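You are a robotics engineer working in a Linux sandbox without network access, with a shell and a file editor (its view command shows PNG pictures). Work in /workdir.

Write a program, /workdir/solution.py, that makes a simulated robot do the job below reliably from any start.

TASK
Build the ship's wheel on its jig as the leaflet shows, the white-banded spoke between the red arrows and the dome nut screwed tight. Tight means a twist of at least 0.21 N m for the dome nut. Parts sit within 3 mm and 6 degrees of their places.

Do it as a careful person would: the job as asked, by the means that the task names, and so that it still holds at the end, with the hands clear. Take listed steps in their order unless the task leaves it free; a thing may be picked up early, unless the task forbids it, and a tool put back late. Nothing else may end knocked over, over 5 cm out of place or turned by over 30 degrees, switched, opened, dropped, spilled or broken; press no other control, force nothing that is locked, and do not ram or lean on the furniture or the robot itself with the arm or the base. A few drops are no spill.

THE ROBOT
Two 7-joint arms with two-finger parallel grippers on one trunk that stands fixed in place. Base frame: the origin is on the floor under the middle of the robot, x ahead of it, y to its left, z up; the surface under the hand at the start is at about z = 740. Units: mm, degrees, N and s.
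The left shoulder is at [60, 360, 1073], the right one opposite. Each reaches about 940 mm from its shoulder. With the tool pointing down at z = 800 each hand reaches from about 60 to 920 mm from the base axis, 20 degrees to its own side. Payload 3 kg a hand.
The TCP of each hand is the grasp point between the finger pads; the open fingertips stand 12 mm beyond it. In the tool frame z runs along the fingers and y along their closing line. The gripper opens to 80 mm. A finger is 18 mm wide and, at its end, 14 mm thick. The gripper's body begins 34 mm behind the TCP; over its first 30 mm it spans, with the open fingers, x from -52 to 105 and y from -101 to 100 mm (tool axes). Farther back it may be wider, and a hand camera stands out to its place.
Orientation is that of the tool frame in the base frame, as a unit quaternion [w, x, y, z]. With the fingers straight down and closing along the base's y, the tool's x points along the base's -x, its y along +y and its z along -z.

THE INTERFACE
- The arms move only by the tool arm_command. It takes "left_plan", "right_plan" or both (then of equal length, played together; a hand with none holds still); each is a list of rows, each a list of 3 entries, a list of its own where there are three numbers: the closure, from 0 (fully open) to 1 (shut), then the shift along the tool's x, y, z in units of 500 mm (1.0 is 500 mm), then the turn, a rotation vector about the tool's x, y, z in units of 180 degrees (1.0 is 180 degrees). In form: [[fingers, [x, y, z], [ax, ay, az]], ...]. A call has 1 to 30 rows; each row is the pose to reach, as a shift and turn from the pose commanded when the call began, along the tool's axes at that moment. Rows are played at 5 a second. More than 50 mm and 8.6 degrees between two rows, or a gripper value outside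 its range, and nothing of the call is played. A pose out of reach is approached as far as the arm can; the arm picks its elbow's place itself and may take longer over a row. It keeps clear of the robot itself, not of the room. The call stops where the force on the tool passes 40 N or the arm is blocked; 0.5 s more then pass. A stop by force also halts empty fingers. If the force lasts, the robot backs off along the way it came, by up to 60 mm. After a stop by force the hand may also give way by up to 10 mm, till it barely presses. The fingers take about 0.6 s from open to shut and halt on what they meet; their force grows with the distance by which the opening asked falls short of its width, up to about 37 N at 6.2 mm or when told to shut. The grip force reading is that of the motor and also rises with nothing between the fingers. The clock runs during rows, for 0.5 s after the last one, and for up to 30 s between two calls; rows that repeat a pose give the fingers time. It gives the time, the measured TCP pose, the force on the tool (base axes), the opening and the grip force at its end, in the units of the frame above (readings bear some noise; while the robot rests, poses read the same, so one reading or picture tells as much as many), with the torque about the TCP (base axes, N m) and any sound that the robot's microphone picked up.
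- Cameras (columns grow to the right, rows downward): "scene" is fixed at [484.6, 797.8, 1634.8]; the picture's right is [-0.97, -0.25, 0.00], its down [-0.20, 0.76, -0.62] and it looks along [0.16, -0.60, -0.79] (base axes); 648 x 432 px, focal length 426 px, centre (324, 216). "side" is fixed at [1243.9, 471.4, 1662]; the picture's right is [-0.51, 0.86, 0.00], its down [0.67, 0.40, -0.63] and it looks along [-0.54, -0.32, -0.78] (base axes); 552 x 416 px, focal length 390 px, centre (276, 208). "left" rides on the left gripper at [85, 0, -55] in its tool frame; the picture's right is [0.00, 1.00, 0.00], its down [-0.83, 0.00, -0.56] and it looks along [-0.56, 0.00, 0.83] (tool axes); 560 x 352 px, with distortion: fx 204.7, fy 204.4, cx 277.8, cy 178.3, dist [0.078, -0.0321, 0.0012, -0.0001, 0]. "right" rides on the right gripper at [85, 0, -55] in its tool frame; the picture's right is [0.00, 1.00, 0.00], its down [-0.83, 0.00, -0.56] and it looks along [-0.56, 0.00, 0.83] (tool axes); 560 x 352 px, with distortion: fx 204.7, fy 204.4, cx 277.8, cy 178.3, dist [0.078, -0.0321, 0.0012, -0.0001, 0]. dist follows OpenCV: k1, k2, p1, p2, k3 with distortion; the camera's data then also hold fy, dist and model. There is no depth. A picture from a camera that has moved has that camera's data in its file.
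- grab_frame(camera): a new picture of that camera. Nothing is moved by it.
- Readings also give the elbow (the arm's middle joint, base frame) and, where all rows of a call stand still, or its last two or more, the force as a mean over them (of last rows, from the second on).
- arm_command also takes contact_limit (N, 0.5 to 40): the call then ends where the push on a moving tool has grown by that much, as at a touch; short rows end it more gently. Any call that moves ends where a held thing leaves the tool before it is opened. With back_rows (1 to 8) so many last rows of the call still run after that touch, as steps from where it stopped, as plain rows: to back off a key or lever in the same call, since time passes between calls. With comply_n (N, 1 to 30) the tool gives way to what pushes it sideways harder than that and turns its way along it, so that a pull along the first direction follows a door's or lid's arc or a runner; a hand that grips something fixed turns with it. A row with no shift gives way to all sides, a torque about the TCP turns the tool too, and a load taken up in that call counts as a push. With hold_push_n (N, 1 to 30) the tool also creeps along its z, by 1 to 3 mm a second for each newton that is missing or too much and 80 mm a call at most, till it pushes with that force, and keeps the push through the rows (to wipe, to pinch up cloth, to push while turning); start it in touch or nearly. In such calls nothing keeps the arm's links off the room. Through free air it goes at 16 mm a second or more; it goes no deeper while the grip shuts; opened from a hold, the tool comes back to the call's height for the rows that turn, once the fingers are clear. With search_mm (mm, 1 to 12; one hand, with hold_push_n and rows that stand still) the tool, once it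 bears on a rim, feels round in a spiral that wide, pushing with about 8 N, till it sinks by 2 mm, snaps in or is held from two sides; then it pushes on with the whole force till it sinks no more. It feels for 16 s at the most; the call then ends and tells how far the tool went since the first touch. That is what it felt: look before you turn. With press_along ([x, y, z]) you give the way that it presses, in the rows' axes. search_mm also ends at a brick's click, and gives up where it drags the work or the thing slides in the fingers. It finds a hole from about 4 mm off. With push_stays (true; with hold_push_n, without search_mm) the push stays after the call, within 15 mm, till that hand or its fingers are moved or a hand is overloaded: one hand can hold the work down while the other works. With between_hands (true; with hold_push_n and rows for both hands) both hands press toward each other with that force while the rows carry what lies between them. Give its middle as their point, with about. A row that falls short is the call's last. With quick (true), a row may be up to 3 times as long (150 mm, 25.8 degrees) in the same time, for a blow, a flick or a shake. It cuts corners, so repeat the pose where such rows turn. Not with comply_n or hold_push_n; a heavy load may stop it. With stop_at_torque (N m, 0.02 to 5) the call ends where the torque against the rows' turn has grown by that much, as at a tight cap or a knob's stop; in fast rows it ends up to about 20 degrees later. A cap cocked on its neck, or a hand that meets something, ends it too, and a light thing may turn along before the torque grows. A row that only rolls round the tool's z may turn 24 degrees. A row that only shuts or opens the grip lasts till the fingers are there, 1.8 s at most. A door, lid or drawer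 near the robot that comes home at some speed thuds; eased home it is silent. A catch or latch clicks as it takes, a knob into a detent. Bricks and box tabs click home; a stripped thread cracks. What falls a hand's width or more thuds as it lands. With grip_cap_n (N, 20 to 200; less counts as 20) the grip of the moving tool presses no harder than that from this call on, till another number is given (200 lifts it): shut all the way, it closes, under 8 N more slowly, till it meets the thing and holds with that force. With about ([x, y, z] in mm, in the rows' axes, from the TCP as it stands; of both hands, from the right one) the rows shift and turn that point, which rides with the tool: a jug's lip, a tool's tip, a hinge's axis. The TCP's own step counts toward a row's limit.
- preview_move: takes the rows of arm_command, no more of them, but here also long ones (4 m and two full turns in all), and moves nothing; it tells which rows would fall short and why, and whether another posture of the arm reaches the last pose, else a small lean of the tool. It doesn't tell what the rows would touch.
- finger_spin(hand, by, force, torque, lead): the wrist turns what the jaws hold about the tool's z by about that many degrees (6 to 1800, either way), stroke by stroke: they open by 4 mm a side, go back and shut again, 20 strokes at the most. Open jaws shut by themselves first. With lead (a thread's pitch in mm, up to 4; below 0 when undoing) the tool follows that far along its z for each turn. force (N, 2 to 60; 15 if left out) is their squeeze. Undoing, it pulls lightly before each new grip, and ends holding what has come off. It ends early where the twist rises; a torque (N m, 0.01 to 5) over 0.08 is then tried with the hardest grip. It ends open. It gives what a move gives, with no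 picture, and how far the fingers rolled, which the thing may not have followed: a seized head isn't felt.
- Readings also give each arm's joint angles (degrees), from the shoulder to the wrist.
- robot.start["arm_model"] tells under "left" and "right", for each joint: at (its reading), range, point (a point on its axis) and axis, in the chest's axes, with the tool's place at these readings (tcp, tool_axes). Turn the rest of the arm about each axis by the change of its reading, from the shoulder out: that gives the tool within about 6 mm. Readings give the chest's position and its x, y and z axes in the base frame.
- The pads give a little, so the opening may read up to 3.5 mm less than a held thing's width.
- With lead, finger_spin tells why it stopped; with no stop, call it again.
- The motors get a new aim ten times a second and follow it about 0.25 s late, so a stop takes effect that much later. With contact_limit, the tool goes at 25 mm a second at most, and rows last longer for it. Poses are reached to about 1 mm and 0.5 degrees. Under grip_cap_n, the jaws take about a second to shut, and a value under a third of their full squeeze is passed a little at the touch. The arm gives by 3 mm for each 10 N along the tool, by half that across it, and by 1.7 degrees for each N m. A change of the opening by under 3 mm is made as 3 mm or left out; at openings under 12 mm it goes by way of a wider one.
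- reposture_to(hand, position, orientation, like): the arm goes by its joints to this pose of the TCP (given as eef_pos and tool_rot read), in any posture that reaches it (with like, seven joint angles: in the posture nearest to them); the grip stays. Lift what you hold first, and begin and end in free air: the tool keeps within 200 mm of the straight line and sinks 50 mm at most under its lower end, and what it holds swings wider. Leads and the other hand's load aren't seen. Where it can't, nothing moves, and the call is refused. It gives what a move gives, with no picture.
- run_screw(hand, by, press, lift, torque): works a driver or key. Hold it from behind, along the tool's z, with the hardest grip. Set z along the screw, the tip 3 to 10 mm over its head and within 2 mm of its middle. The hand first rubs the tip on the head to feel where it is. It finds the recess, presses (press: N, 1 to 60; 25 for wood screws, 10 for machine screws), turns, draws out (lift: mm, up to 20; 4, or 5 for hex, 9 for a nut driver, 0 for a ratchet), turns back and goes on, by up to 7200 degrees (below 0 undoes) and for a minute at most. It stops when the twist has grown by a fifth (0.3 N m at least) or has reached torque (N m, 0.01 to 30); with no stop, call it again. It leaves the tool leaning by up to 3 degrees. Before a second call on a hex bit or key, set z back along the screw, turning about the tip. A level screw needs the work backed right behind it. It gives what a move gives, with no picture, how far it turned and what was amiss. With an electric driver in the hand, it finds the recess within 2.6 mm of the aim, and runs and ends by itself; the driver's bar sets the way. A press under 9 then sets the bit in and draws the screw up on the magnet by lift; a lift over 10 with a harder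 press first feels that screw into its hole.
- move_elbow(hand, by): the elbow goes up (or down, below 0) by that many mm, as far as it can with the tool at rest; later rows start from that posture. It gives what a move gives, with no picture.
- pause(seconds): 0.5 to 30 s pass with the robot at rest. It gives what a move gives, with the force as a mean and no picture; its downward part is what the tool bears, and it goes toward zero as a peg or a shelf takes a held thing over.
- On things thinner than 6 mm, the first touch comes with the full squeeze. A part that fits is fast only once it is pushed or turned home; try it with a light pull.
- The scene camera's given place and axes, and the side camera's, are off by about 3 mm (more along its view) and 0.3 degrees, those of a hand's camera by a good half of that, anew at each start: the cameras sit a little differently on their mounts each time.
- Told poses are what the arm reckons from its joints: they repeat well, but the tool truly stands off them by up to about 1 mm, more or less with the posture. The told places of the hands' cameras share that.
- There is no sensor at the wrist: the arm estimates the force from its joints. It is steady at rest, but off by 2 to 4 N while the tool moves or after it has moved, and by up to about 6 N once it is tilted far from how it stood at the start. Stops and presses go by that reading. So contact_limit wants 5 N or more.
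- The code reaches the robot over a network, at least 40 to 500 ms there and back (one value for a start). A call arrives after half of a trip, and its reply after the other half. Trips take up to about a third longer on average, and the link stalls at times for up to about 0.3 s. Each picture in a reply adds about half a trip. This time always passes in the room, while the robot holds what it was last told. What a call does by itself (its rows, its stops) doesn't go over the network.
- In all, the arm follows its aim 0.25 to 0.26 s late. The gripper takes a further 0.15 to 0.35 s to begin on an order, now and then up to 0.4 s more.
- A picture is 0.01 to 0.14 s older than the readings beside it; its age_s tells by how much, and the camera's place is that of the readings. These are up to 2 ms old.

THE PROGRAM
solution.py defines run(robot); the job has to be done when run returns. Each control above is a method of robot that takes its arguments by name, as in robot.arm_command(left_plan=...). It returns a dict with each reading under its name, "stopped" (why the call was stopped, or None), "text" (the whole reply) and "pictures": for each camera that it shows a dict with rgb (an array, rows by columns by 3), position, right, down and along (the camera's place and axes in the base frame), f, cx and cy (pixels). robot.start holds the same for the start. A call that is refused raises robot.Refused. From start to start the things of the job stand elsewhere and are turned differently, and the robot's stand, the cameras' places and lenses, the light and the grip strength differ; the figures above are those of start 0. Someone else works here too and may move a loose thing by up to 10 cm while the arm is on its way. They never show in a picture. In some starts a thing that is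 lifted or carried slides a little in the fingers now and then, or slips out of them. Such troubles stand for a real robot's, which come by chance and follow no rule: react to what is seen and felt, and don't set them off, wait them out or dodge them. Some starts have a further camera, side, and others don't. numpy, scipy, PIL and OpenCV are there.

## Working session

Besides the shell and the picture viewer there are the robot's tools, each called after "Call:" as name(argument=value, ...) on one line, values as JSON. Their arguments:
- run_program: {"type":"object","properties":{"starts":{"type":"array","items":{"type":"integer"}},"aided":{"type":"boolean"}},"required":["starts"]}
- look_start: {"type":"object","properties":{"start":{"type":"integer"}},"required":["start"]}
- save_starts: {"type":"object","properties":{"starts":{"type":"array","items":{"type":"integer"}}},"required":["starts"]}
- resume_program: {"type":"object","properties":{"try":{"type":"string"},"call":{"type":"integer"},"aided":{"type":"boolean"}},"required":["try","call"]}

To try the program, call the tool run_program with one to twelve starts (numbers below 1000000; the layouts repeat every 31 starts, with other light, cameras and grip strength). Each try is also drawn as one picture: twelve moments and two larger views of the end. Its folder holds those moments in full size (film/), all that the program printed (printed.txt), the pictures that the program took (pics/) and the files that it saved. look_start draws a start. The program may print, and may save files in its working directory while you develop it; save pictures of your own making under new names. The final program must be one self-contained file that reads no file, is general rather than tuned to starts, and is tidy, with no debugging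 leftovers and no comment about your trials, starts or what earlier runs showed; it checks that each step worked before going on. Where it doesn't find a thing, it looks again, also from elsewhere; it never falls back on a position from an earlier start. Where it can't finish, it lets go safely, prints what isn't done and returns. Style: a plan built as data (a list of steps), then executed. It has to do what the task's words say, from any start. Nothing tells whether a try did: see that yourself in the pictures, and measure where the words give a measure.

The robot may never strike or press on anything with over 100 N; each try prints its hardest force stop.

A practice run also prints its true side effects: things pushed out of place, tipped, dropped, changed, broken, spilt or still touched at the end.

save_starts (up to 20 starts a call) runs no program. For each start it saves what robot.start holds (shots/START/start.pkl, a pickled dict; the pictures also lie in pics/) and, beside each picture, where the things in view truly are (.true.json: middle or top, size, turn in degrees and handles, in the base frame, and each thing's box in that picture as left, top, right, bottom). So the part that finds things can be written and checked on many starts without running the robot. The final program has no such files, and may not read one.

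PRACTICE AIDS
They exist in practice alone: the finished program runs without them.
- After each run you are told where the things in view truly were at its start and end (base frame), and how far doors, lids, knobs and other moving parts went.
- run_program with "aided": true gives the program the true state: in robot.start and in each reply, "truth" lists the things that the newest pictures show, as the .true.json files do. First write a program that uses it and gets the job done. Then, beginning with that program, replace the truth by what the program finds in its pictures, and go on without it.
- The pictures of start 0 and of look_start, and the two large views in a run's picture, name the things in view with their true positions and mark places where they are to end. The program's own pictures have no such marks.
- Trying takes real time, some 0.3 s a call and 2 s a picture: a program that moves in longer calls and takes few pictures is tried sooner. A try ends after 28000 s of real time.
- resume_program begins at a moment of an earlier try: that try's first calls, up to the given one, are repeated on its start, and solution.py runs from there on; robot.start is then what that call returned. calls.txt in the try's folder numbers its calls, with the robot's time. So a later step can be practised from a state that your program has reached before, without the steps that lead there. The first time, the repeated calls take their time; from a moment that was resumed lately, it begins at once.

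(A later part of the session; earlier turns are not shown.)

```bash
cd /workdir && cat src/a_head.py src/b_shape.py src/c_parts.py src/d_view.py
```

```text
"""Build the ship's wheel on its jig in the order of the leaflet.

Every part is found and measured with the hand cameras by fitting a model of its edges to the
pictures. It is measured again in the fingers, lowered into its seat under a force limit, and
checked in a new picture before the next step begins.
"""
import math
from dataclasses import dataclass
from functools import lru_cache
from itertools import product

import cv2
import numpy as np
from scipy.optimize import linear_sum_assignment
from scipy.spatial.transform import Rotation


# ---------------------------------------------------------------------------------------------
# Poses (4 x 4 matrices; mm and degrees)

def frame(place=(0, 0, 0), yaw=0.0, pitch=0.0, roll=0.0):
    pose = np.eye(4)
    pose[:3, :3] = Rotation.from_euler("ZYX", [yaw, pitch, roll], degrees=True).as_matrix()
    pose[:3, 3] = place
    return pose


def inverse(pose):
    back = np.eye(4)
    back[:3, :3] = pose[:3, :3].T
    back[:3, 3] = -pose[:3, :3].T @ pose[:3, 3]
    return back


def carry(pose, points):
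    return np.asarray(points, float) @ pose[:3, :3].T + pose[:3, 3]


def from_twist(twist):
    """A pose from three shifts and a rotation vector."""
    pose = np.eye(4)
    pose[:3, :3] = cv2.Rodrigues(np.radians(np.asarray(twist[3:], float)))[0]
    pose[:3, 3] = twist[:3]
    return pose


def to_twist(pose):
    return np.r_[pose[:3, 3], Rotation.from_matrix(pose[:3, :3]).as_rotvec(degrees=True)]


def shifted(pose, by):
    """The pose, shifted along the base's axes."""
    return frame(by) @ pose


def yaw_of(pose):
    return math.degrees(math.atan2(pose[1, 0], pose[0, 0]))


def tilt_of(pose):
    return math.degrees(math.acos(np.clip(pose[2, 2], -1, 1)))


def wrap(angle, period=360.0):
    return (angle + period / 2) % period - period / 2


def unit(vectors):
    vectors = np.asarray(vectors, float)
    return vectors / np.maximum(np.linalg.norm(vectors, axis=-1, keepdims=True), 1e-9)


def apart(a, b):
    """The level distance between two poses."""
    return float(np.linalg.norm(a[:2, 3] - b[:2, 3]))


# ---------------------------------------------------------------------------------------------
# Shapes: each body is a loft, an array (ring, corner, xyz) of anticlockwise rings

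def prism(outline, low, high):
    return np.array([[(x, y, z) for x, y in outline] for z in (low, high)], float)


def rectangle(x0, x1, y0, y1):
    return [(x0, y0), (x1, y0), (x1, y1), (x0, y1)]


def lathe(profile, sides):
    """A turned body about z from (height, radius) pairs."""
    a = np.arange(sides) * 2 * np.pi / sides
    return np.array([np.c_[r * np.cos(a), r * np.sin(a), np.full(sides, h)] for h, r in profile])


def along_x(loft):
    return loft[..., [2, 0, 1]]


def ring_of(loft, count, first=0.0):
    return [carry(frame(yaw=first + 360 * k / count), loft) for k in range(count)]


def sections(loft):
    return [loft[k:k + 2] for k in range(len(loft) - 1)]


def face_normals(loft):
    after = np.roll(loft, -1, axis=1)
    side = unit(np.cross(after[1:] - loft[:-1], loft[1:] - after[:-1]))
    return side, unit(np.cross(loft[-1], after[-1]).sum(0))


def loft_edges(loft):
    """Rows of start, end and the normals of the two faces that meet there."""
    side, cap = face_normals(loft)
    caps = np.broadcast_to(cap, (1,) + loft.shape[1:])
    rings = np.stack([loft, np.roll(loft, -1, axis=1), np.r_[-caps, side], np.r_[side, caps]], 2)
    ribs = np.stack([loft[:-1], loft[1:], np.roll(side, 1, axis=1), side], 2)
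    return np.r_[rings.reshape(-1, 4, 3), ribs.reshape(-1, 4, 3)]


class Shape:
    """Points along the edges of a thing, and convex solids that tell what it hides."""

    def __init__(self, lofts, solids, spacing=1.5, counts=None):
        edges = np.concatenate([loft_edges(loft) for loft in lofts])
        length = np.linalg.norm(edges[:, 1] - edges[:, 0], axis=1)
        self.counts = np.maximum(np.round(length / spacing), 1).astype(int) if counts is None else counts
        index = np.repeat(np.arange(len(edges)), self.counts)
        share = np.concatenate([(np.arange(n) + 0.5) / n for n in self.counts])
        start, end, self.normal_a, self.normal_b = edges[index].transpose(1, 0, 2)
        self.points = start + (end - start) * share[:, None]
        self.tangents = unit(end - start)
        self.lengths = (length / self.counts)[index]
        self.creased = (self.normal_a * self.normal_b).sum(1) < math.cos(math.radians(50))
        self.solids = solids
        planes = []
        for solid in solids:
            side, cap = face_normals(solid)
            normals = np.r_[side.reshape(-1, 3), [cap, -cap]]
            through = np.r_[solid[:-1].reshape(-1, 3), solid[[-1, 0], 0]]
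            planes.append(np.c_[normals, (normals * through).sum(1)])
        self.first_plane = np.cumsum([0] + [len(p) for p in planes[:-1]])
        self.planes = np.concatenate(planes)
        corners = np.concatenate([solid.reshape(-1, 3) for solid in solids])
        self.middle = (corners.min(0) + corners.max(0)) / 2
        self.radius = np.linalg.norm(corners - self.middle, axis=1).max()

    def distance(self, points):
        """About how far the nearest of the points (own axes) lies outside the solids."""
        points = points[np.linalg.norm(points - self.middle, axis=1) < self.radius + 20]
        heights = points @ self.planes[:, :3].T - self.planes[:, 3]
        return float(np.maximum.reduceat(heights, self.first_plane, axis=1).min(initial=20))

    def hides(self, eye, points, margin=-0.25):
        """Which of the points (own axes) lie behind or in the solids, grown by the margin."""
        rays = points - eye
        nearest = np.clip(rays @ (self.middle - eye) / (rays * rays).sum(1), 0, 1)
        hidden = np.linalg.norm(eye + rays * nearest[:, None] - self.middle, axis=1) < self.radius + 3
        if hidden.any():
            slope = rays[hidden] @ self.planes[:, :3].T
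            slope[np.abs(slope) < 1e-9] = 1e-9
            cut = (self.planes[:, 3] + margin - self.planes[:, :3] @ eye) / slope
            enter = np.maximum.reduceat(np.where(slope < 0, cut, 0.0), self.first_plane, axis=1)
            leave = np.minimum.reduceat(np.where(slope > 0, cut, 1.0), self.first_plane, axis=1)
            hidden[hidden] = (np.maximum(enter, 0) < np.minimum(leave, 1)).any(1)
        return hidden


# ---------------------------------------------------------------------------------------------
# The parts of the kit and the robot's fingers

TABLE_HEIGHT = 740.0
JIG_THICKNESS = 12.0
JIG_RADIUS = 157.4
STUD_HEIGHT = 52.0
RIM_RADIUS = 119.6
PIXEL_MIDDLE = 0.5


def jig_shape():
    pegs = []
    for y in (12.0, -12.0):
        peg = np.r_[prism(rectangle(135, 146.7, y - 5, y + 5), 0, 12.2),
                    prism(rectangle(137.3, 144.4, y - 2.7, y + 2.7), 0, 15)[1:]]
        pegs += ring_of(peg, 8)
    marks = [prism(outline, 0, 0.05) for outline in (
        rectangle(50.3, 100, -5.8, 5.8),
        [(142.3, 22.5), (155, 42), (129.6, 42)], [(142.3, -22.5), (129.6, -42), (155, -42)])]
    post = [prism(rectangle(-6.5, 6.5, -6.5, 6.5), 0, 17.7), lathe([(17.7, 4.7), (STUD_HEIGHT, 4.7)], 16)]
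    disc = lathe([(-JIG_THICKNESS, JIG_RADIUS), (0, JIG_RADIUS)], 96)
    return Shape(pegs + marks + post + [disc], pegs + post + [disc[:, ::4]])


def hub_shape():
    spread = math.radians(13.1)
    wedge = [(17.9, 0)] + [(41.8 * math.cos(a), 41.8 * math.sin(a)) for a in np.linspace(-spread, spread, 4)]
    wedges = ring_of(prism(wedge, 4, 15.8), 8, 22.5)
    disc, boss = lathe([(0, 42.2), (4, 42.2)], 48), lathe([(4, 13.65), (35.2, 13.65)], 24)
    return Shape(wedges + [disc, boss, hub_bore()], wedges + [disc[:, ::2], boss])


def hub_bore():
    return prism(rectangle(-6.9, 6.9, -6.9, 6.9), 35.2, 35.25)


def spoke_shape():
    """x runs from the tenon to the handle; the origin is the middle of the notched block."""
    half = [(-14.9, -10.8), (-4.7, -10.8), (-4.7, -5.2), (4.7, -5.2), (4.7, -10.8), (14.9, -10.8)]
    block = prism(half + [(-x, -y) for x, y in half], -10.7, 10.7)
    boxes = [prism(rectangle(*box), -10.7, 10.7)
             for box in ((-14.9, -4.7, -10.8, 10.8), (-4.7, 4.7, -5.2, 5.2), (4.7, 14.9, -10.8, 10.8))]
    tenon = prism([(-103.9, -4), (-99.9, -5.8), (-73.6, -5.8), (-73.6, 5.8), (-99.9, 5.8), (-103.9, 4)], -5.8, 5.2)
    shaft = [(-73.6, 5.8), (-70.3, 7), (-67.1, 5.4), (-60.8, 5.45), (-46.7, 7.5), (-38.6, 8),
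             (-24.7, 5.8), (-21, 8), (-18.1, 6), (-14.9, 6.2)]
    handle = [(14.9, 6), (30.1, 6), (33.1, 8.5), (35.6, 6.4), (49.3, 8.4), (59.9, 9.8), (69, 8.3),
              (73.2, 4.6), (75, 0.8)]
    turned = [along_x(lathe(profile, 24)) for profile in (shaft, handle)]
    return Shape([block, tenon] + turned, boxes + [tenon] + [s for t in turned for s in sections(t[:, ::3])])


def segment_shape():
    """x points away from the wheel's middle."""
    half, gap = math.radians(22.5), 11.7
    radial, across = np.array([math.cos(half), math.sin(half)]), np.array([math.sin(half), -math.cos(half)])

    def arc(radius):
        end = half - math.asin(gap / radius)
        return [(radius * math.cos(a) - RIM_RADIUS, radius * math.sin(a)) for a in np.linspace(-end, end, 9)]

    outer, inner = arc(RIM_RADIUS + 12.85), arc(RIM_RADIUS - 12.85)
    tenon = [tuple(radial * (RIM_RADIUS + r) + across * off - (RIM_RADIUS, 0))
             for r, off in ((3.7, gap), (3.7, 6.6), (-3.7, 6.6), (-3.7, gap))]
    mirrored = [(x, -y) for x, y in tenon[::-1]]
    pieces = [[inner[k], outer[k], outer[k + 2], inner[k + 2]] for k in range(0, 8, 2)] + [tenon, mirrored]
    return Shape([prism(outer + tenon + inner[::-1] + mirrored, -9.7, 9.7)], [prism(p, -9.7, 9.7) for p in pieces])


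def cap_shape():
    body = lathe([(0, 43.2), (1.7, 43.2), (5, 18.4), (22.3, 18.3)], 48)
    return Shape([body, lathe([(22.3, 5.4), (22.35, 5.4)], 16)], sections(body[:, ::2]))


def nut_shape():
    hexagon = ring_of(lathe([(0, 16), (13.6, 16)], 6), 1, 30)[0]
    dome = lathe([(13.6, 12.5)] + [(14.5 + 12.2 * math.sin(a), 12.5 * math.cos(a))
                                   for a in np.radians([0, 17, 34, 51, 68, 85])], 24)
    return Shape([hexagon, dome], [hexagon, dome[:, ::2]])


def finger_shape(opening):
    """Both fingers and the front of the gripper's body, in the tool's axes."""
    y = opening / 2
    pad = prism(rectangle(-9, 9, y, y + 14), -12, 12)
    shank = np.array([[(u, v, z) for u, v in rectangle(-w, w, y + near, y + far)]
                      for z, w, near, far in ((-45, 11, 3, 28), (-10, 9, 3, 15))], float)
    bodies = ring_of(pad, 2) + ring_of(shank, 2) + [prism(rectangle(-30, 22, -100, 100), -90, -45)]
    return Shape(bodies, bodies, spacing=20)


def gripper_points(opening):
    """Points on the fingers, the gripper's body and its camera, in the tool's axes."""
    fingers = [(x, side * (opening / 2 + share * thickness), z)
               for side in (-1, 1) for x in (-9, -3, 3, 9) for share in (0, 0.5, 1)
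               for z, thickness in ((12, 14), (6, 14), (0, 14), (-7, 15), (-15, 17), (-24, 21))]
    body = [(x, y, z) for x, z in ((-30, -50), (-20, -34), (0, -34), (20, -34), (30, -50))
            for y in np.linspace(-101, 101, 25)]
    fittings = [(x, y, z) for x, z in ((-54, -44), (-42, -44), (75, -58), (84, -51), (92, -46), (101, -58), (110, -70))
                for y in (-18, -9, 0, 9, 18)]
    return np.array(fingers + body + fittings, float)


@dataclass(frozen=True, eq=False)
class Kind:
    name: str
    shape: Shape
    stuff: str      # "wood" or "brass"
    rest: float     # height of its origin over what it lies on
    period: float   # it fits the same after this turn about its z; 0 if it is round
    width: float    # between the fingers
    ledge: float    # height, from its origin, of what lies under the fingertips
    holds: list     # poses at which the fingers can take it, closing along y
    stages: tuple   # heights over its seat at which it is lined up, just clear of what it enters


def turns(first, step):
    return [frame(yaw=turn) for turn in range(first, 360, step)]


def on_rim(angle):
    return frame(yaw=angle) @ frame((RIM_RADIUS, 0, 0))


JIG = jig_shape()
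HUB = Kind("hub", hub_shape(), "brass", 0, 90, 27.3, 15.8, turns(0, 30), (56, 21))
SPOKE = Kind("spoke", spoke_shape(), "wood", 11, 360, 21.6, -11, turns(0, 180), (14,))
SEGMENT = Kind("segment", segment_shape(), "wood", 10, 360, 25.7, -10,
               [inverse(on_rim(0)) @ on_rim(angle) @ turn for angle in (0, 6, -6) for turn in turns(90, 180)], (25,))
CAP = Kind("cap", cap_shape(), "brass", 0, 0, 36.8, 5, turns(0, 30), (40,))
NUT = Kind("nut", nut_shape(), "brass", 0, 60, 27.7, 0, turns(30, 60), (5,))
KINDS = (SPOKE, SEGMENT, HUB, CAP, NUT)
BORE = Shape([hub_bore()], [hub_bore()], spacing=0.8)


@dataclass(eq=False)
class Part:
    kind: Kind
    pose: np.ndarray
    banded: bool = False

    @property
    def shape(self):
        return self.kind.shape
# ---------------------------------------------------------------------------------------------
# Pictures and the fitting of shapes to them

class Body:
    """A pose to be measured. `sigma` tells how well it is known beforehand, along and about its
    own axes; zero keeps that part of it fixed."""

    def __init__(self, pose, sigma=(0,) * 6, shape=None):
        self.prior = np.array(pose, float)
        self.sigma = np.array(sigma, float)
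        self.twist = np.zeros(6)
        self.shape = shape

    @property
    def pose(self):
        return self.prior @ from_twist(self.twist)


class View:
    """A picture. The camera stands at the told pose, then the arm's error, then its mount's."""

    def __init__(self, picture, mount=None, table=None):
        self.rgb = picture["rgb"].astype(np.float32)
        self.size = np.array(self.rgb.shape[1::-1])
        self.smooth = cv2.GaussianBlur(self.rgb, (0, 0), 0.6)
        self.focal = np.array([picture["f"], picture.get("fy", picture["f"])])
        self.centre = np.array([picture["cx"], picture["cy"]]) - PIXEL_MIDDLE
        self.dist = np.array(picture.get("dist", np.zeros(5)), float)
        told = frame(picture["position"])
        axes = np.array([picture["right"], picture["down"], picture["along"]], float).T
        told[:3, :3] = Rotation.from_matrix(axes).as_matrix()
        self.told = Body(told)
        self.mount = mount or Body(np.eye(4))
        self.blockers = []
        logs = np.log(self.smooth + 4)
        self.tint = logs[..., :2] - logs[..., 1:]
        self.table = table_tint([self]) if table is None else table

    @property
    def pose(self):
        return self.told.pose @ self.mount.pose

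    def lens(self, points):
        """Pixels of points in the camera's axes; those behind it or far aside land outside."""
        depth = np.maximum(points[..., 2], 1e-3)
        x, y = points[..., 0] / depth, points[..., 1] / depth
        k1, k2, p1, p2, k3 = self.dist
        r = np.minimum(x * x + y * y, 2.9)
        gain = 1 + r * (k1 + r * (k2 + r * k3))
        bent = np.stack([x * gain + 2 * p1 * x * y + p2 * (r + 2 * x * x),
                         y * gain + p1 * (r + 2 * y * y) + 2 * p2 * x * y], -1)
        return np.where((x * x + y * y < 9)[..., None], bent * self.focal + self.centre, -1e3)

    def pixels(self, points):
        return self.lens(carry(inverse(self.pose), points))

    def inside(self, pixels, margin=2):
        return ((pixels > margin) & (pixels < self.size - 1 - margin)).all(-1)

    def shows(self, points, others=()):
        """Which points lie in the picture with nothing known in front of them."""
        shown = self.inside(self.pixels(points))
        for other in self.blockers + list(others):
            to_other = inverse(other.pose)
            eye = carry(to_other, self.pose[:3, 3])
            shown[shown] = ~other.shape.hides(eye, carry(to_other, points[shown]), 1.5)
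        return shown


def sample(image, pixels):
    """Bilinear values of an image at an array (rows, columns, 2) of pixels."""
    pixels = pixels.astype(np.float32)
    return cv2.remap(image, pixels[..., 0], pixels[..., 1], cv2.INTER_LINEAR, borderMode=cv2.BORDER_REPLICATE)


def visible_edges(view, body, others):
    """Indices of the body's edge points that the view shows."""
    shape, pose = body.shape, body.pose
    eye = view.pose[:3, 3]
    own_eye = carry(inverse(pose), eye)
    sight = unit(own_eye - shape.points)
    a, b = (shape.normal_a * sight).sum(1), (shape.normal_b * sight).sum(1)
    index = np.flatnonzero((a * b < 0) | (shape.creased & (a > 0) & (b > 0)))
    index = index[view.inside(view.pixels(carry(pose, shape.points[index])), 4)]
    index = index[~shape.hides(own_eye, shape.points[index])]
    for other in list(others) + view.blockers:
        if other is not body and len(index):
            to_other = inverse(other.pose)
            margin = 1.5 if other in view.blockers else -0.25
            points = carry(to_other @ pose, shape.points[index])
            index = index[~other.shape.hides(carry(to_other, eye), points, margin)]
    return index


class Trace:
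    """The edges that a picture shows across the visible edge points of a body."""

    STEP = 0.5

    def __init__(self, view, body, others, reach):
        self.view, self.body = view, body
        self.index = visible_edges(view, body, others)
        shape = body.shape
        self.points = shape.points[self.index]
        self.origin = self.project()
        ahead = view.pixels(carry(body.pose, self.points + 0.1 * shape.tangents[self.index])) - self.origin
        self.normals = unit(ahead)[:, ::-1] * (1, -1)
        self.weights = np.minimum(10 * np.linalg.norm(ahead, axis=1) * shape.lengths[self.index], 3.0) / 3
        self.places = self.strengths = np.zeros((len(self.index), 1))
        if not len(self.index):
            return
        offsets = np.arange(-reach - 1, reach + 1.01, self.STEP)
        across = self.origin[:, None] + self.normals[:, None] * offsets[:, None]
        along = unit(ahead)[:, None]
        colours = sum(sample(view.smooth, across + along * k) for k in (-0.8, 0, 0.8)) / 3
        change = (colours[:, 2:] - colours[:, :-2]) / (2 * self.STEP)
        grey = change.mean(2, keepdims=True)
        slope = np.linalg.norm(grey + 2.5 * (change - grey), axis=2)
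        before, here, after = slope[:, :-2], slope[:, 1:-1], slope[:, 2:]
        bend = np.minimum(before - 2 * here + after, -1e-6)
        self.places = offsets[2:-2] + self.STEP * np.clip((before - after) / (2 * bend), -0.5, 0.5)
        contrast = here / (colours[:, 2:-2].mean(2) + 25)
        self.strengths = ((here > before) & (here >= after)) * np.clip((contrast - 0.03) / 0.12, 0, 1)

    def project(self):
        return self.view.pixels(carry(self.body.pose, self.points))

    def offsets(self):
        return ((self.project() - self.origin) * self.normals).sum(1)

    def match(self, width):
        """For each point, the way to the edge that it most likely belongs to, and its belief."""
        ways = self.places - self.offsets()[:, None]
        belief = self.strengths * np.exp(-0.5 * (ways / width) ** 2)
        total = belief.sum(1)
        return (belief * ways).sum(1) / (total + 1e-9), total / (total + 0.25)


def fit(views, bodies, others=(), widths=(3, 2, 1.3, 0.9, 0.7)):
    """Move the free poses until the bodies' edges lie on the pictures' edges.
    Returns the share of each body's visible edges that is confirmed."""
    everything = list(bodies) + list(others)
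    unknown = list(dict.fromkeys(list(bodies) + [b for v in views for b in (v.told, v.mount)]))
    slots = [(body, k) for body in unknown for k in np.flatnonzero(body.sigma)]
    stiffness = np.array([body.sigma[k] ** -2 for body, k in slots])
    for width in widths:
        traces = [Trace(v, b, everything, math.ceil(2.5 * width + 1)) for v in views for b in bodies]
        traces = [t for t in traces if len(t.index)]
        slopes = [sensitivity(trace, slots) for trace in traces]
        for _ in range(4 if slots else 0):
            normal = np.diag(stiffness)
            pull = -stiffness * np.array([body.twist[k] for body, k in slots])
            for trace, slope in zip(traces, slopes):
                way, belief = trace.match(width)
                weighted = slope.T * (belief * trace.weights / width ** 2)
                normal, pull = normal + weighted @ slope, pull + weighted @ way
            for (body, k), step in zip(slots, np.linalg.solve(normal, pull)):
                body.twist[k] += step
    shares = []
    for body in bodies:
        own = [t for t in traces if t.body is body]
        seen = sum(t.weights.sum() for t in own)
        shares.append(sum(t.match(0.7)[1] @ t.weights for t in own) / (0.8 * seen + 3))
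    return shares


def sensitivity(trace, slots):
    """How far each point of a trace moves across its edge for a unit of each unknown."""
    base = trace.offsets()
    slope = np.zeros((len(base), len(slots)))
    for column, (body, k) in enumerate(slots):
        if body in (trace.body, trace.view.told, trace.view.mount):
            body.twist[k] += 0.01
            slope[:, column] = (trace.offsets() - base) / 0.01
            body.twist[k] -= 0.01
    return slope
```

```bash
cd /workdir && cat src/e_find.py src/f_arm.py src/g_ways.py
```

```text
# ---------------------------------------------------------------------------------------------
# Finding things by their colour and outline

CELL = 2.0


def ramp(value, low, high):
    return np.clip((value - low) / (high - low), 0, 1)


def table_tint(views):
    """The table is the bluest of the large, evenly tinted areas."""
    tints = np.concatenate([v.tint[::2, ::2][v.smooth[::2, ::2, 1] > 60] for v in views])
    counts, reds, yellows = np.histogram2d(tints[:, 0], tints[:, 1], bins=60, range=[[-0.3, 0.3]] * 2)
    counts = cv2.GaussianBlur(counts, (0, 0), 1.2)
    peaks = np.argwhere((counts >= cv2.dilate(counts, np.ones((5, 5)))) & (counts > 0.2 * counts.max()))
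    i, j = min(peaks, key=lambda peak: peak.sum())
    return np.array([reds[i], yellows[j]]) + 0.005


def stuff_of(tint, stuff):
    """How much tints (red over green, green over blue, less the table's) look like that stuff."""
    red, yellow = tint[..., 0], tint[..., 1]
    if stuff == "wood":
        return ramp(red - 0.5 * yellow, 0.04, 0.11) * ramp(red - 0.7 * yellow, 0, 0.08) * ramp(red, 0.85, 0.7)
    if stuff == "brass":
        return ramp(yellow, 0.38, 0.58) * ramp(0.85 * yellow - red, 0, 0.1)
    if stuff == "plywood":
        return ramp(yellow, 0.1, 0.18) * ramp(yellow, 0.5, 0.4) * ramp(red - 0.5 * yellow, 0.12, 0.05)
    if stuff == "red":
        return ramp(red - 0.7 * yellow, 0.35, 0.6)
    return ramp(np.hypot(red, yellow), 0.13, 0.08)


class Chart:
    """What several views show of a level plane, drawn as seen from above."""

    def __init__(self, views, low, high, height):
        self.low = np.array(low, float)
        xs, ys = (np.arange(a, b, CELL) for a, b in zip(low, high))
        grid = np.stack(np.meshgrid(xs, ys, [height], indexing="ij"), -1)[:, :, 0]
        self.tints, self.weights = [], []
        for view in views:
            sight = grid - view.pose[:3, 3]
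            sharpness = (np.abs(sight[..., 2]) / np.linalg.norm(sight, axis=-1) ** 2 * 300) ** 3
            coarse = view.shows(grid[::3, ::3].reshape(-1, 3)).reshape(grid[::3, ::3].shape[:2])
            coarse = cv2.erode(coarse.astype(np.uint8), np.ones((3, 3), np.uint8))
            shown = coarse.repeat(3, 0).repeat(3, 1)[:len(xs), :len(ys)]
            self.tints.append(sample(view.tint, view.pixels(grid)) - view.table)
            self.weights.append(shown * sharpness)
        self.seen = sum(self.weights) > 0.01

    def layer(self, stuff):
        total = sum(w * stuff_of(t, stuff) for t, w in zip(self.tints, self.weights))
        return (total / (sum(self.weights) + 1e-3)).astype(np.float32)

    def place(self, cell):
        return self.low + CELL * np.array(cell)

    def cell(self, place):
        return np.round((np.asarray(place)[..., :2] - self.low) / CELL).astype(int)


def footprint(shape, pose, low, size):
    """The cells, counted from the corner `low`, that a shape covers."""
    mask = np.zeros(size, np.uint8)
    for solid in shape.solids:
        cells = (carry(pose, solid.reshape(-1, 3))[:, :2] - low) / CELL
        cv2.fillConvexPoly(mask, cv2.convexHull(np.round(cells[:, ::-1] * 16).astype(np.int32)), 1, shift=4)
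    return mask


def disc(radius):
    return cv2.getStructuringElement(cv2.MORPH_ELLIPSE, (2 * round(radius / CELL) + 1,) * 2)


def outline_peaks(chart, layer, shape, yaws, least, most):
    """Places and turns at which the shape's footprint is filled and its surroundings are not."""
    half = int((shape.radius + np.linalg.norm(shape.middle[:2]) + 16) / CELL)
    best, turns = np.zeros(layer.shape, np.float32), np.zeros(layer.shape)
    for yaw in yaws:
        inner = footprint(shape, frame(yaw=yaw), np.full(2, -half * CELL), (2 * half + 1,) * 2)
        ring = cv2.dilate(inner, disc(10)) - cv2.dilate(inner, disc(2))
        score = cv2.filter2D(layer, -1, inner / inner.sum() - ring / ring.sum(), borderType=cv2.BORDER_CONSTANT)
        turns[score > best] = yaw
        best = np.maximum(best, score)
    cells = np.argwhere((best > least) & (best >= cv2.dilate(best, disc(14))))
    cells = sorted(cells, key=lambda cell: -best[tuple(cell)])[:most]
    return [(chart.place(cell), turns[tuple(cell)]) for cell in cells]


def find_jig(views, low, high):
    """The jig as a measured body, or None."""
    height = TABLE_HEIGHT + JIG_THICKNESS
    chart = Chart(views, low, high, height)
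    red = chart.layer("red")
    for place, _ in outline_peaks(chart, chart.layer("plywood"), JIG, [0], 0.3, 3):
        ways = chart.place(np.argwhere(red > 0.4)) - place
        ways = ways[np.linalg.norm(ways, axis=1) < JIG_RADIUS + 5]
        if len(ways) > 20:
            x, y = np.median(ways, axis=0)
            jig = Body(frame([*place, height], math.degrees(math.atan2(y, x))), (8, 8, 3, 0, 0, 5), JIG)
            if fit(best_views(views, jig, 3), [jig], widths=(4, 3, 2, 1.3, 0.9))[0] > 0.5:
                return jig
    return None


def best_views(views, body, count):
    """The views that show most of the body, and from nearest."""
    points = carry(body.pose, body.shape.points[::17])

    def worth(view):
        return view.shows(points).mean() ** 3 / np.linalg.norm(view.pose[:3, 3] - body.pose[:3, 3]) ** 2

    ranked = sorted(((worth(view), k) for k, view in enumerate(views)), reverse=True)
    return [views[k] for value, k in ranked[:count] if value > 0.2 * ranked[0][0]]


def stuff_at(views, points, stuff, others=()):
    """How much the points that the views show look like that stuff, on average."""
    values = [np.zeros(0)]
    for view in views:
        shown = points[view.shows(points, others)]
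        if len(shown):
            values.append(stuff_of(sample(view.tint, view.pixels(shown)[None])[0] - view.table, stuff))
    return float(np.concatenate(values).sum() / (len(np.concatenate(values)) + 1))


def core_points(shape):
    """Points spread through the inside of a shape."""
    middles = [(solid.reshape(-1, 3), solid.reshape(-1, 3).mean(0)) for solid in shape.solids]
    return np.concatenate([middle + 0.6 * (corners[::max(len(corners) // 12, 1)] - middle)
                           for corners, middle in middles])


def measure(views, kind, pose, sigma, others=(), widths=(3, 2, 1.3, 0.9, 0.7)):
    """Fit a part to the views from a first guess. Returns its pose and a score from 0 to 1."""
    body = Body(pose, sigma, kind.shape)
    if not kind.period:
        body.sigma[5] = 0
    share = fit(views, [body], others, widths)[0]
    filled = stuff_at(views, carry(body.pose, core_points(kind.shape)), kind.stuff, others)
    return body.pose, min(share, 1.0) * float(ramp(filled, 0.1, 0.55))


def overlap(kind_a, pose_a, kind_b, pose_b):
    low, size = pose_a[:2, 3] - 120, (120, 120)
    a, b = footprint(kind_a.shape, pose_a, low, size), footprint(kind_b.shape, pose_b, low, size)
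    return (a & b).sum() / max(min(a.sum(), b.sum()), 1)


def square_up(views, pose):
    """The hub's slots repeat every 45 degrees, but its square bore only every 90."""
    choices = [pose, pose @ frame(yaw=45)]
    shares = [fit(views, [Body(choice, shape=BORE)], widths=(0.7,))[0] for choice in choices]
    return choices[int(np.argmax(shares))]


def find_parts(views, kinds, low, high, floor, others=()):
    """Parts that lie flat at the height `floor`, as (kind, pose, score), best first."""
    chart = Chart(views, low, high, floor + 11)
    layers = {stuff: chart.layer(stuff) for stuff in ("wood", "brass")}
    searches = {SPOKE: (range(0, 360, 4), 14), SEGMENT: (range(0, 360, 10), 26),
                HUB: ([0], 3), CAP: ([0], 3), NUT: ([0], 6)}
    found = []
    for kind in sorted(kinds, key=lambda k: -k.shape.radius):
        for place, yaw in outline_peaks(chart, layers[kind.stuff], kind.shape, searches[kind][0], 0.22, searches[kind][1]):
            pose = frame([*place, floor + kind.rest], yaw)
            if any(score > 0.6 and overlap(kind, pose, other, at) > 0.4 and other.shape.radius > 1.2 * kind.shape.radius
                   for other, at, score in found):
                continue
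            guesses = {SPOKE: [np.eye(4), frame((-29, 0, 0), 180)], SEGMENT: [np.eye(4), frame((-3, 0, 0), 180)],
                       HUB: [frame(yaw=a) for a in (0, 15, 30)], NUT: [frame(yaw=a) for a in (0, 20, 40)]}
            near = best_views(views, Body(pose, shape=kind.shape), 2)
            tries = [measure(near, kind, pose @ guess, (5, 5, 1, 0, 0, 8), others, (4, 2.5, 1.5, 0.9))
                     for guess in guesses.get(kind, [np.eye(4)])]
            pose, score = max(tries, key=lambda t: t[1])
            if score > 0.4:
                found.append((kind, square_up(near, pose) if kind is HUB else pose, score))
    kept = []
    for kind, pose, score in sorted(found, key=lambda f: -f[2] * f[0].shape.radius ** 0.3):
        if all(overlap(kind, pose, other, at) < 0.3 for other, at, _ in kept):
            kept.append((kind, pose, score))
    return kept


def band_of(views, pose):
    """How little the middle of a spoke's shaft looks like wood."""
    points = carry(pose, [(x, y, 3) for x in np.linspace(-50, -35, 8) for y in (-3, 0, 3)])
    return 1 - stuff_at(best_views(views, Body(pose, shape=SPOKE.shape), 2), points, "wood")


# ---------------------------------------------------------------------------------------------
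# The arms

DOWN = frame(pitch=180)
FULL_OPENING = 80.0
CAMERA_PLACE = (85, 0, -54.5)
UPPER_ARM, FOREARM, WRIST_BEHIND, WRIST_ASIDE = 326.6, 392.8, 207.0, 88.0
STRAIGHT_ELBOW, UPPER_ARM_SET = 26.8, 14.6
TRAVEL_HEIGHT = TABLE_HEIGHT + 140


class Trouble(Exception):
    """An attempt went wrong in a way that another attempt may mend."""


class Arm:
    def __init__(self, robot, name):
        self.robot, self.name, self.state = robot, name, robot.start
        self.side = 1 if name == "left" else -1
        self.shoulder = np.add(robot.start["chest position"], robot.start["arm_model"][name]["point"][0])
        self.home = frame((400, self.side * 425, TABLE_HEIGHT + 340)) @ DOWN
        self.closure = 0.0
        self.mount = Body(np.eye(4))
        self.table = None
        self.error = np.eye(4)   # from where the arm reckons its tool to be to where it was seen
        self.held = None         # the pose of the held part in the tool's axes

    def read(self, name):
        return self.state[f"{self.name}_{name}"]

    @property
    def pose(self):
        pose = frame(self.read("eef_pos"))
        pose[:3, :3] = Rotation.from_quat(np.roll(self.read("tool_rot"), -1)).as_matrix()
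        return self.error @ pose

    def posture(self, pose):
        """Joint angles that reach the pose with the whole arm in one plane, elbow up."""
        x, z, way = pose[:3, 0], pose[:3, 2], pose[:3, 3] - self.shoulder
        out = unit(way - (way @ z) * z)
        ahead, up = way @ out - WRIST_ASIDE, WRIST_BEHIND - way @ z
        span = min(max(math.hypot(ahead, up), 100), UPPER_ARM + FOREARM)
        bend = math.acos(min((span ** 2 - UPPER_ARM ** 2 - FOREARM ** 2) / (2 * UPPER_ARM * FOREARM), 1))
        rise = math.atan2(up, ahead) + math.atan2(FOREARM * math.sin(bend), UPPER_ARM + FOREARM * math.cos(bend))
        upper, elbow = 90 - UPPER_ARM_SET - math.degrees(rise), STRAIGHT_ELBOW + math.degrees(bend)
        roll = self.side * math.degrees(math.atan2(np.cross(out, x) @ z, -out @ x))
        return np.array([-self.side * math.degrees(math.atan2(way[1], way[0])), upper - math.degrees(math.asin(out[2])),
                         0, elbow, 0, 180 - upper - elbow, wrap(roll + 45) - 45])

    def strain(self, pose):
        """Above zero where the pose is too far away, below zero where it is too near."""
        joints = self.posture(pose)
        return max(39 - joints[3], 0) - max(joints[3] - 168, 7 - joints[5], 0)

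    def reaches(self, pose):
        return self.strain(pose) == 0 and abs(self.posture(pose)[6] + 45) < 176

    def within_reach(self, pose):
        """The pose, moved level toward or away from the shoulder as far as need be."""
        out = unit((pose[:3, 3] - self.shoulder) * (1, 1, 0))
        for _ in range(80):
            strain = self.strain(pose)
            if not strain:
                break
            pose = shifted(pose, -4 * np.sign(strain) * out)
        return pose

    def command(self, rows, **options):
        plan = [[self.closure, (row[:3] / 500).tolist(), (row[3:] / 180).tolist()] for row in rows]
        self.state = self.robot.arm_command(**{f"{self.name}_plan": plan}, **options)
        log("   cmd", self.name, len(rows), options, self.state["stopped"], level=2)
        return self.state["stopped"]

    def follow(self, poses, stride=45.0, **options):
        """Pass through the poses in straight lines. Returns why the arm stopped, if it did."""
        path = [self.pose]
        for pose in poses:
            start, twist = path[-1], to_twist(inverse(path[-1]) @ pose)
            count = math.ceil(max(np.linalg.norm(twist[:3]) / stride, np.linalg.norm(twist[3:]) / 8, 0.1))
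            path += [start @ from_twist(twist * (k + 1) / count) for k in range(count)]
        path.append(path[-1])
        for first in range(0, len(path) - 1, 30):
            stopped = self.command([to_twist(inverse(path[first]) @ pose) for pose in path[first + 1:first + 31]], **options)
            if stopped:
                return stopped
        return None

    def go(self, *poses, **options):
        stopped = self.follow(poses, **options)
        if stopped or np.linalg.norm(self.pose[:3, 3] - poses[-1][:3, 3]) > 6:
            raise Trouble(f"the {self.name} arm fell short: {stopped or 'out of reach'}")

    def settle(self, pose):
        """Go to the pose and take out what the arm misses it by."""
        for _ in range(4):
            self.go(pose)
            miss = to_twist(inverse(pose) @ self.pose)
            log("   settle", miss, level=2)
            if np.linalg.norm(miss[:3]) < 0.25 and np.linalg.norm(miss[3:]) < 0.15:
                break

    def rise(self, height):
        if self.pose[2, 3] < height - 3:
            self.go(self.within_reach(shifted(self.pose, (0, 0, height - self.pose[2, 3]))))

    def travel(self, pose):
        """Take the empty hand to the pose from above, in a fresh posture."""
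        self.rise(TRAVEL_HEIGHT)
        above = self.within_reach(shifted(pose, (0, 0, max(TRAVEL_HEIGHT - pose[2, 3], 0))))
        self.swing(above)
        if not np.allclose(above, pose):
            self.go(pose)

    def swing(self, pose):
        turn = np.roll(Rotation.from_matrix(pose[:3, :3]).as_quat(), 1)
        t0 = self.state["t"]
        self.error = np.eye(4)
        try:
            self.state = self.robot.reposture_to(hand=self.name, position=pose[:3, 3].tolist(),
                                                 orientation=turn.tolist(), like=self.posture(pose).tolist())
        except self.robot.Refused as refusal:
            raise Trouble(f"the {self.name} arm cannot get there: {refusal}")
        log("   swing", self.name, round(self.state["t"] - t0, 1), to_twist(inverse(pose) @ self.pose), self.posture(pose).round(), np.round(self.read("joint angles")), self.state["text"][:150] if self.state["stopped"] else "", level=2)
        if self.state["stopped"]:
            raise Trouble(f"the {self.name} arm fell short: {self.state['stopped']}")

    def open_to(self, opening):
        """Returns the opening that the fingers reach."""
        self.closure = 1 - opening / FULL_OPENING
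        self.command([np.zeros(6)] * 3)
        return self.read("finger_gap")

    def look(self):
        self.error = np.eye(4)
        picture = self.robot.grab_frame(camera=self.name)["pictures"][self.name]
        view = View({**picture, "position": carry(self.pose, CAMERA_PLACE)}, self.mount, self.table)
        view.blockers = [Body(self.pose, shape=finger_shape(self.read("finger_gap")))]
        keep(self, view)
        return view
# ---------------------------------------------------------------------------------------------
# Choosing grips and ways

SPARE_OPENING = 7.0
LIFT = 45.0
PITCHES = (0, 8, 14, 20, 26, 31, 36, 41, -8, -14, -20)
ROLLS = (0, 7, -7, 13, -13, 18, -18)


@dataclass
class Way:
    """An arm takes a part with the tool at `grip` in the part's axes, and puts it at `goal`."""
    cost: float
    arm: Arm = None
    grip: np.ndarray = None
    goal: np.ndarray = None
    final: bool = True


@lru_cache(maxsize=None)
def open_gripper(kind):
    return gripper_points(kind.width + SPARE_OPENING)


@lru_cache(maxsize=None)
def grips_of(kind, rolls=(0,)):
    """Grips with the fingertips just clear of what lies under them, each with its awkwardness."""
    grips = []
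    tips = open_gripper(kind)[open_gripper(kind)[:, 2] > 0]
    for hold, pitch, roll in product(kind.holds, PITCHES, rolls):
        lean = DOWN @ frame(pitch=pitch, roll=roll)
        grip = hold @ shifted(lean, (*-4 * lean[:2, 2], kind.ledge + 3 - carry(lean, tips)[:, 2].min()))
        grips.append((max(0.5 * pitch, -pitch) + 1.5 * abs(roll) + 0.4 * apart(hold, DOWN), grip))
    return sorted(grips, key=lambda pair: pair[0])


def clearance(points, things):
    return min([thing.shape.distance(carry(inverse(thing.pose), points)) for thing in things] + [20.0])


def effort(arm, tool, lift=LIFT):
    """How awkward it is to come down to the tool's pose; infinite where the arm cannot."""
    if not (arm.reaches(tool) and arm.reaches(shifted(tool, (0, 0, lift)))):
        return math.inf
    elbow, wrist, roll = arm.posture(tool)[[3, 5, 6]]
    return (0.6 * max(64 - elbow, elbow - 156, 0) + 0.3 * max(16 - wrist, 0)
            + 0.01 * abs(roll + 45) + 0.6 * max(abs(roll + 45) - 150, 0))


def crowding(kind, tool, things):
    """How near the open gripper comes to other things; infinite where it would land on one."""
    points = carry(tool, open_gripper(kind))
    gap = min(clearance(points, things), points[:, 2].min() - TABLE_HEIGHT + 1)
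    return 6 * max(3 - gap, 0) if gap > -0.5 else math.inf


def alike(kind, pose):
    """The poses in which a part sits just as it does in this one."""
    return [pose @ frame(yaw=turn) for turn in range(0, 360, int(kind.period) or 30)]


def direct_way(arms, part, seat, things):
    """The easiest way to take a part straight to its seat."""
    kind, best, goals = part.kind, Way(math.inf), alike(part.kind, seat)
    for (cost, grip), arm in product(grips_of(kind), arms):
        tool = part.pose @ grip
        if kind is NUT and cost > 0 or cost >= best.cost:
            break
        cost += effort(arm, tool)
        if cost >= best.cost:
            continue
        roll = arm.posture(tool)[6]
        costs = [effort(arm, goal @ grip, kind.stages[0] + 10) + 0.02 * abs(arm.posture(goal @ grip)[6] - roll)
                 for goal in goals]
        cost, goal = cost + min(costs), goals[int(np.argmin(costs))]
        if cost < best.cost:
            cost += crowding(kind, tool, things) + crowding(kind, goal @ grip, things)
        if cost < best.cost:
            best = Way(cost, arm, grip, goal)
    return best


def ways_to_take(arms, part, things):
    """The best few grips for only moving a part over the table, in which it may sit askew."""
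    ways = []
    for arm in arms:
        own = [Way(cost + effort(arm, part.pose @ grip), arm, grip) for cost, grip in grips_of(part.kind, ROLLS)]
        own = sorted((way for way in own if way.cost < math.inf), key=lambda way: way.cost)[:40]
        for way in own:
            way.cost += crowding(part.kind, part.pose @ way.grip, things)
        ways += sorted((way for way in own if way.cost < math.inf), key=lambda way: way.cost)[:3]
    return ways


def relay_way(arms, takes, part, seat, things, spots):
    """The easiest way to a free spot on the table from which a direct way leads to the seat."""
    kind, best = part.kind, Way(math.inf)
    outline = kind.shape.points[::7]
    placers = [arm for arm in arms if any(effort(arm, goal @ grip) < math.inf
                                          for goal in alike(kind, seat) for _, grip in grips_of(kind))]
    for take, placer in product(takes, placers):
        spans = np.array([np.linalg.norm(spots - arm.shoulder[:2], axis=1) for arm in (take.arm, placer)])
        trouble = np.maximum(np.abs(spans - 560) - 150, 0).sum(0) + 0.1 * np.linalg.norm(spots - part.pose[:2, 3], axis=1)
        tried = 0
        for spot in spots[np.argsort(trouble)]:
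            poses = [frame([*spot, TABLE_HEIGHT + kind.rest], yaw) for yaw in range(0, 360, 30)]
            if tried > 25 or take.cost >= best.cost:
                break
            if clearance(poses[0][None, :3, 3], things) < 20:
                continue
            for pose in poses:
                cost = take.cost + effort(take.arm, pose @ take.grip)
                if cost >= best.cost or clearance(carry(pose, outline), things) < 14:
                    continue
                tried += 1
                cost += crowding(kind, pose @ take.grip, things) + direct_way([placer], Part(kind, pose), seat, things).cost
                if cost < best.cost:
                    best = Way(cost, take.arm, take.grip, pose, final=False)
    return best


def carrying_path(arm, kind, held, goal, things):
    """Tool poses that take a held part to the goal, level and as low as the things allow."""
    start, to_tool = arm.pose @ held, inverse(held)
    bearings = [math.degrees(math.atan2(*(pose[1::-1, 3] - arm.shoulder[1::-1]))) for pose in (start, goal)]
    wrist = arm.read("joint angles")[6]
    wrist += wrap(arm.posture(arm.pose)[6] - wrist)
    rolled = arm.side * (arm.posture(goal @ to_tool)[6] - wrist) + bearings[1] - bearings[0]
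    turn = rolled + wrap(yaw_of(goal) - yaw_of(start) - rolled)
    shares = np.linspace(0, 1, math.ceil(max(apart(start, goal) / 30, abs(turn) / 7, 1)) + 1)
    points = np.r_[carry(held, kind.shape.points[::9]), open_gripper(kind)[::3]]
    for height in (34, 44, 56, 76):
        level = TABLE_HEIGHT + height + kind.rest
        path = [frame([*(start[:2, 3] + share * (goal[:2, 3] - start[:2, 3])), max(level, min(start[2, 3], goal[2, 3]))],
                      yaw_of(start) + share * turn) for share in shares]
        path = [arm.within_reach(pose @ to_tool) for pose in path]
        if all(clearance(carry(pose, points), things) > 7 for pose in path):
            break
    return path + [goal @ to_tool]
```

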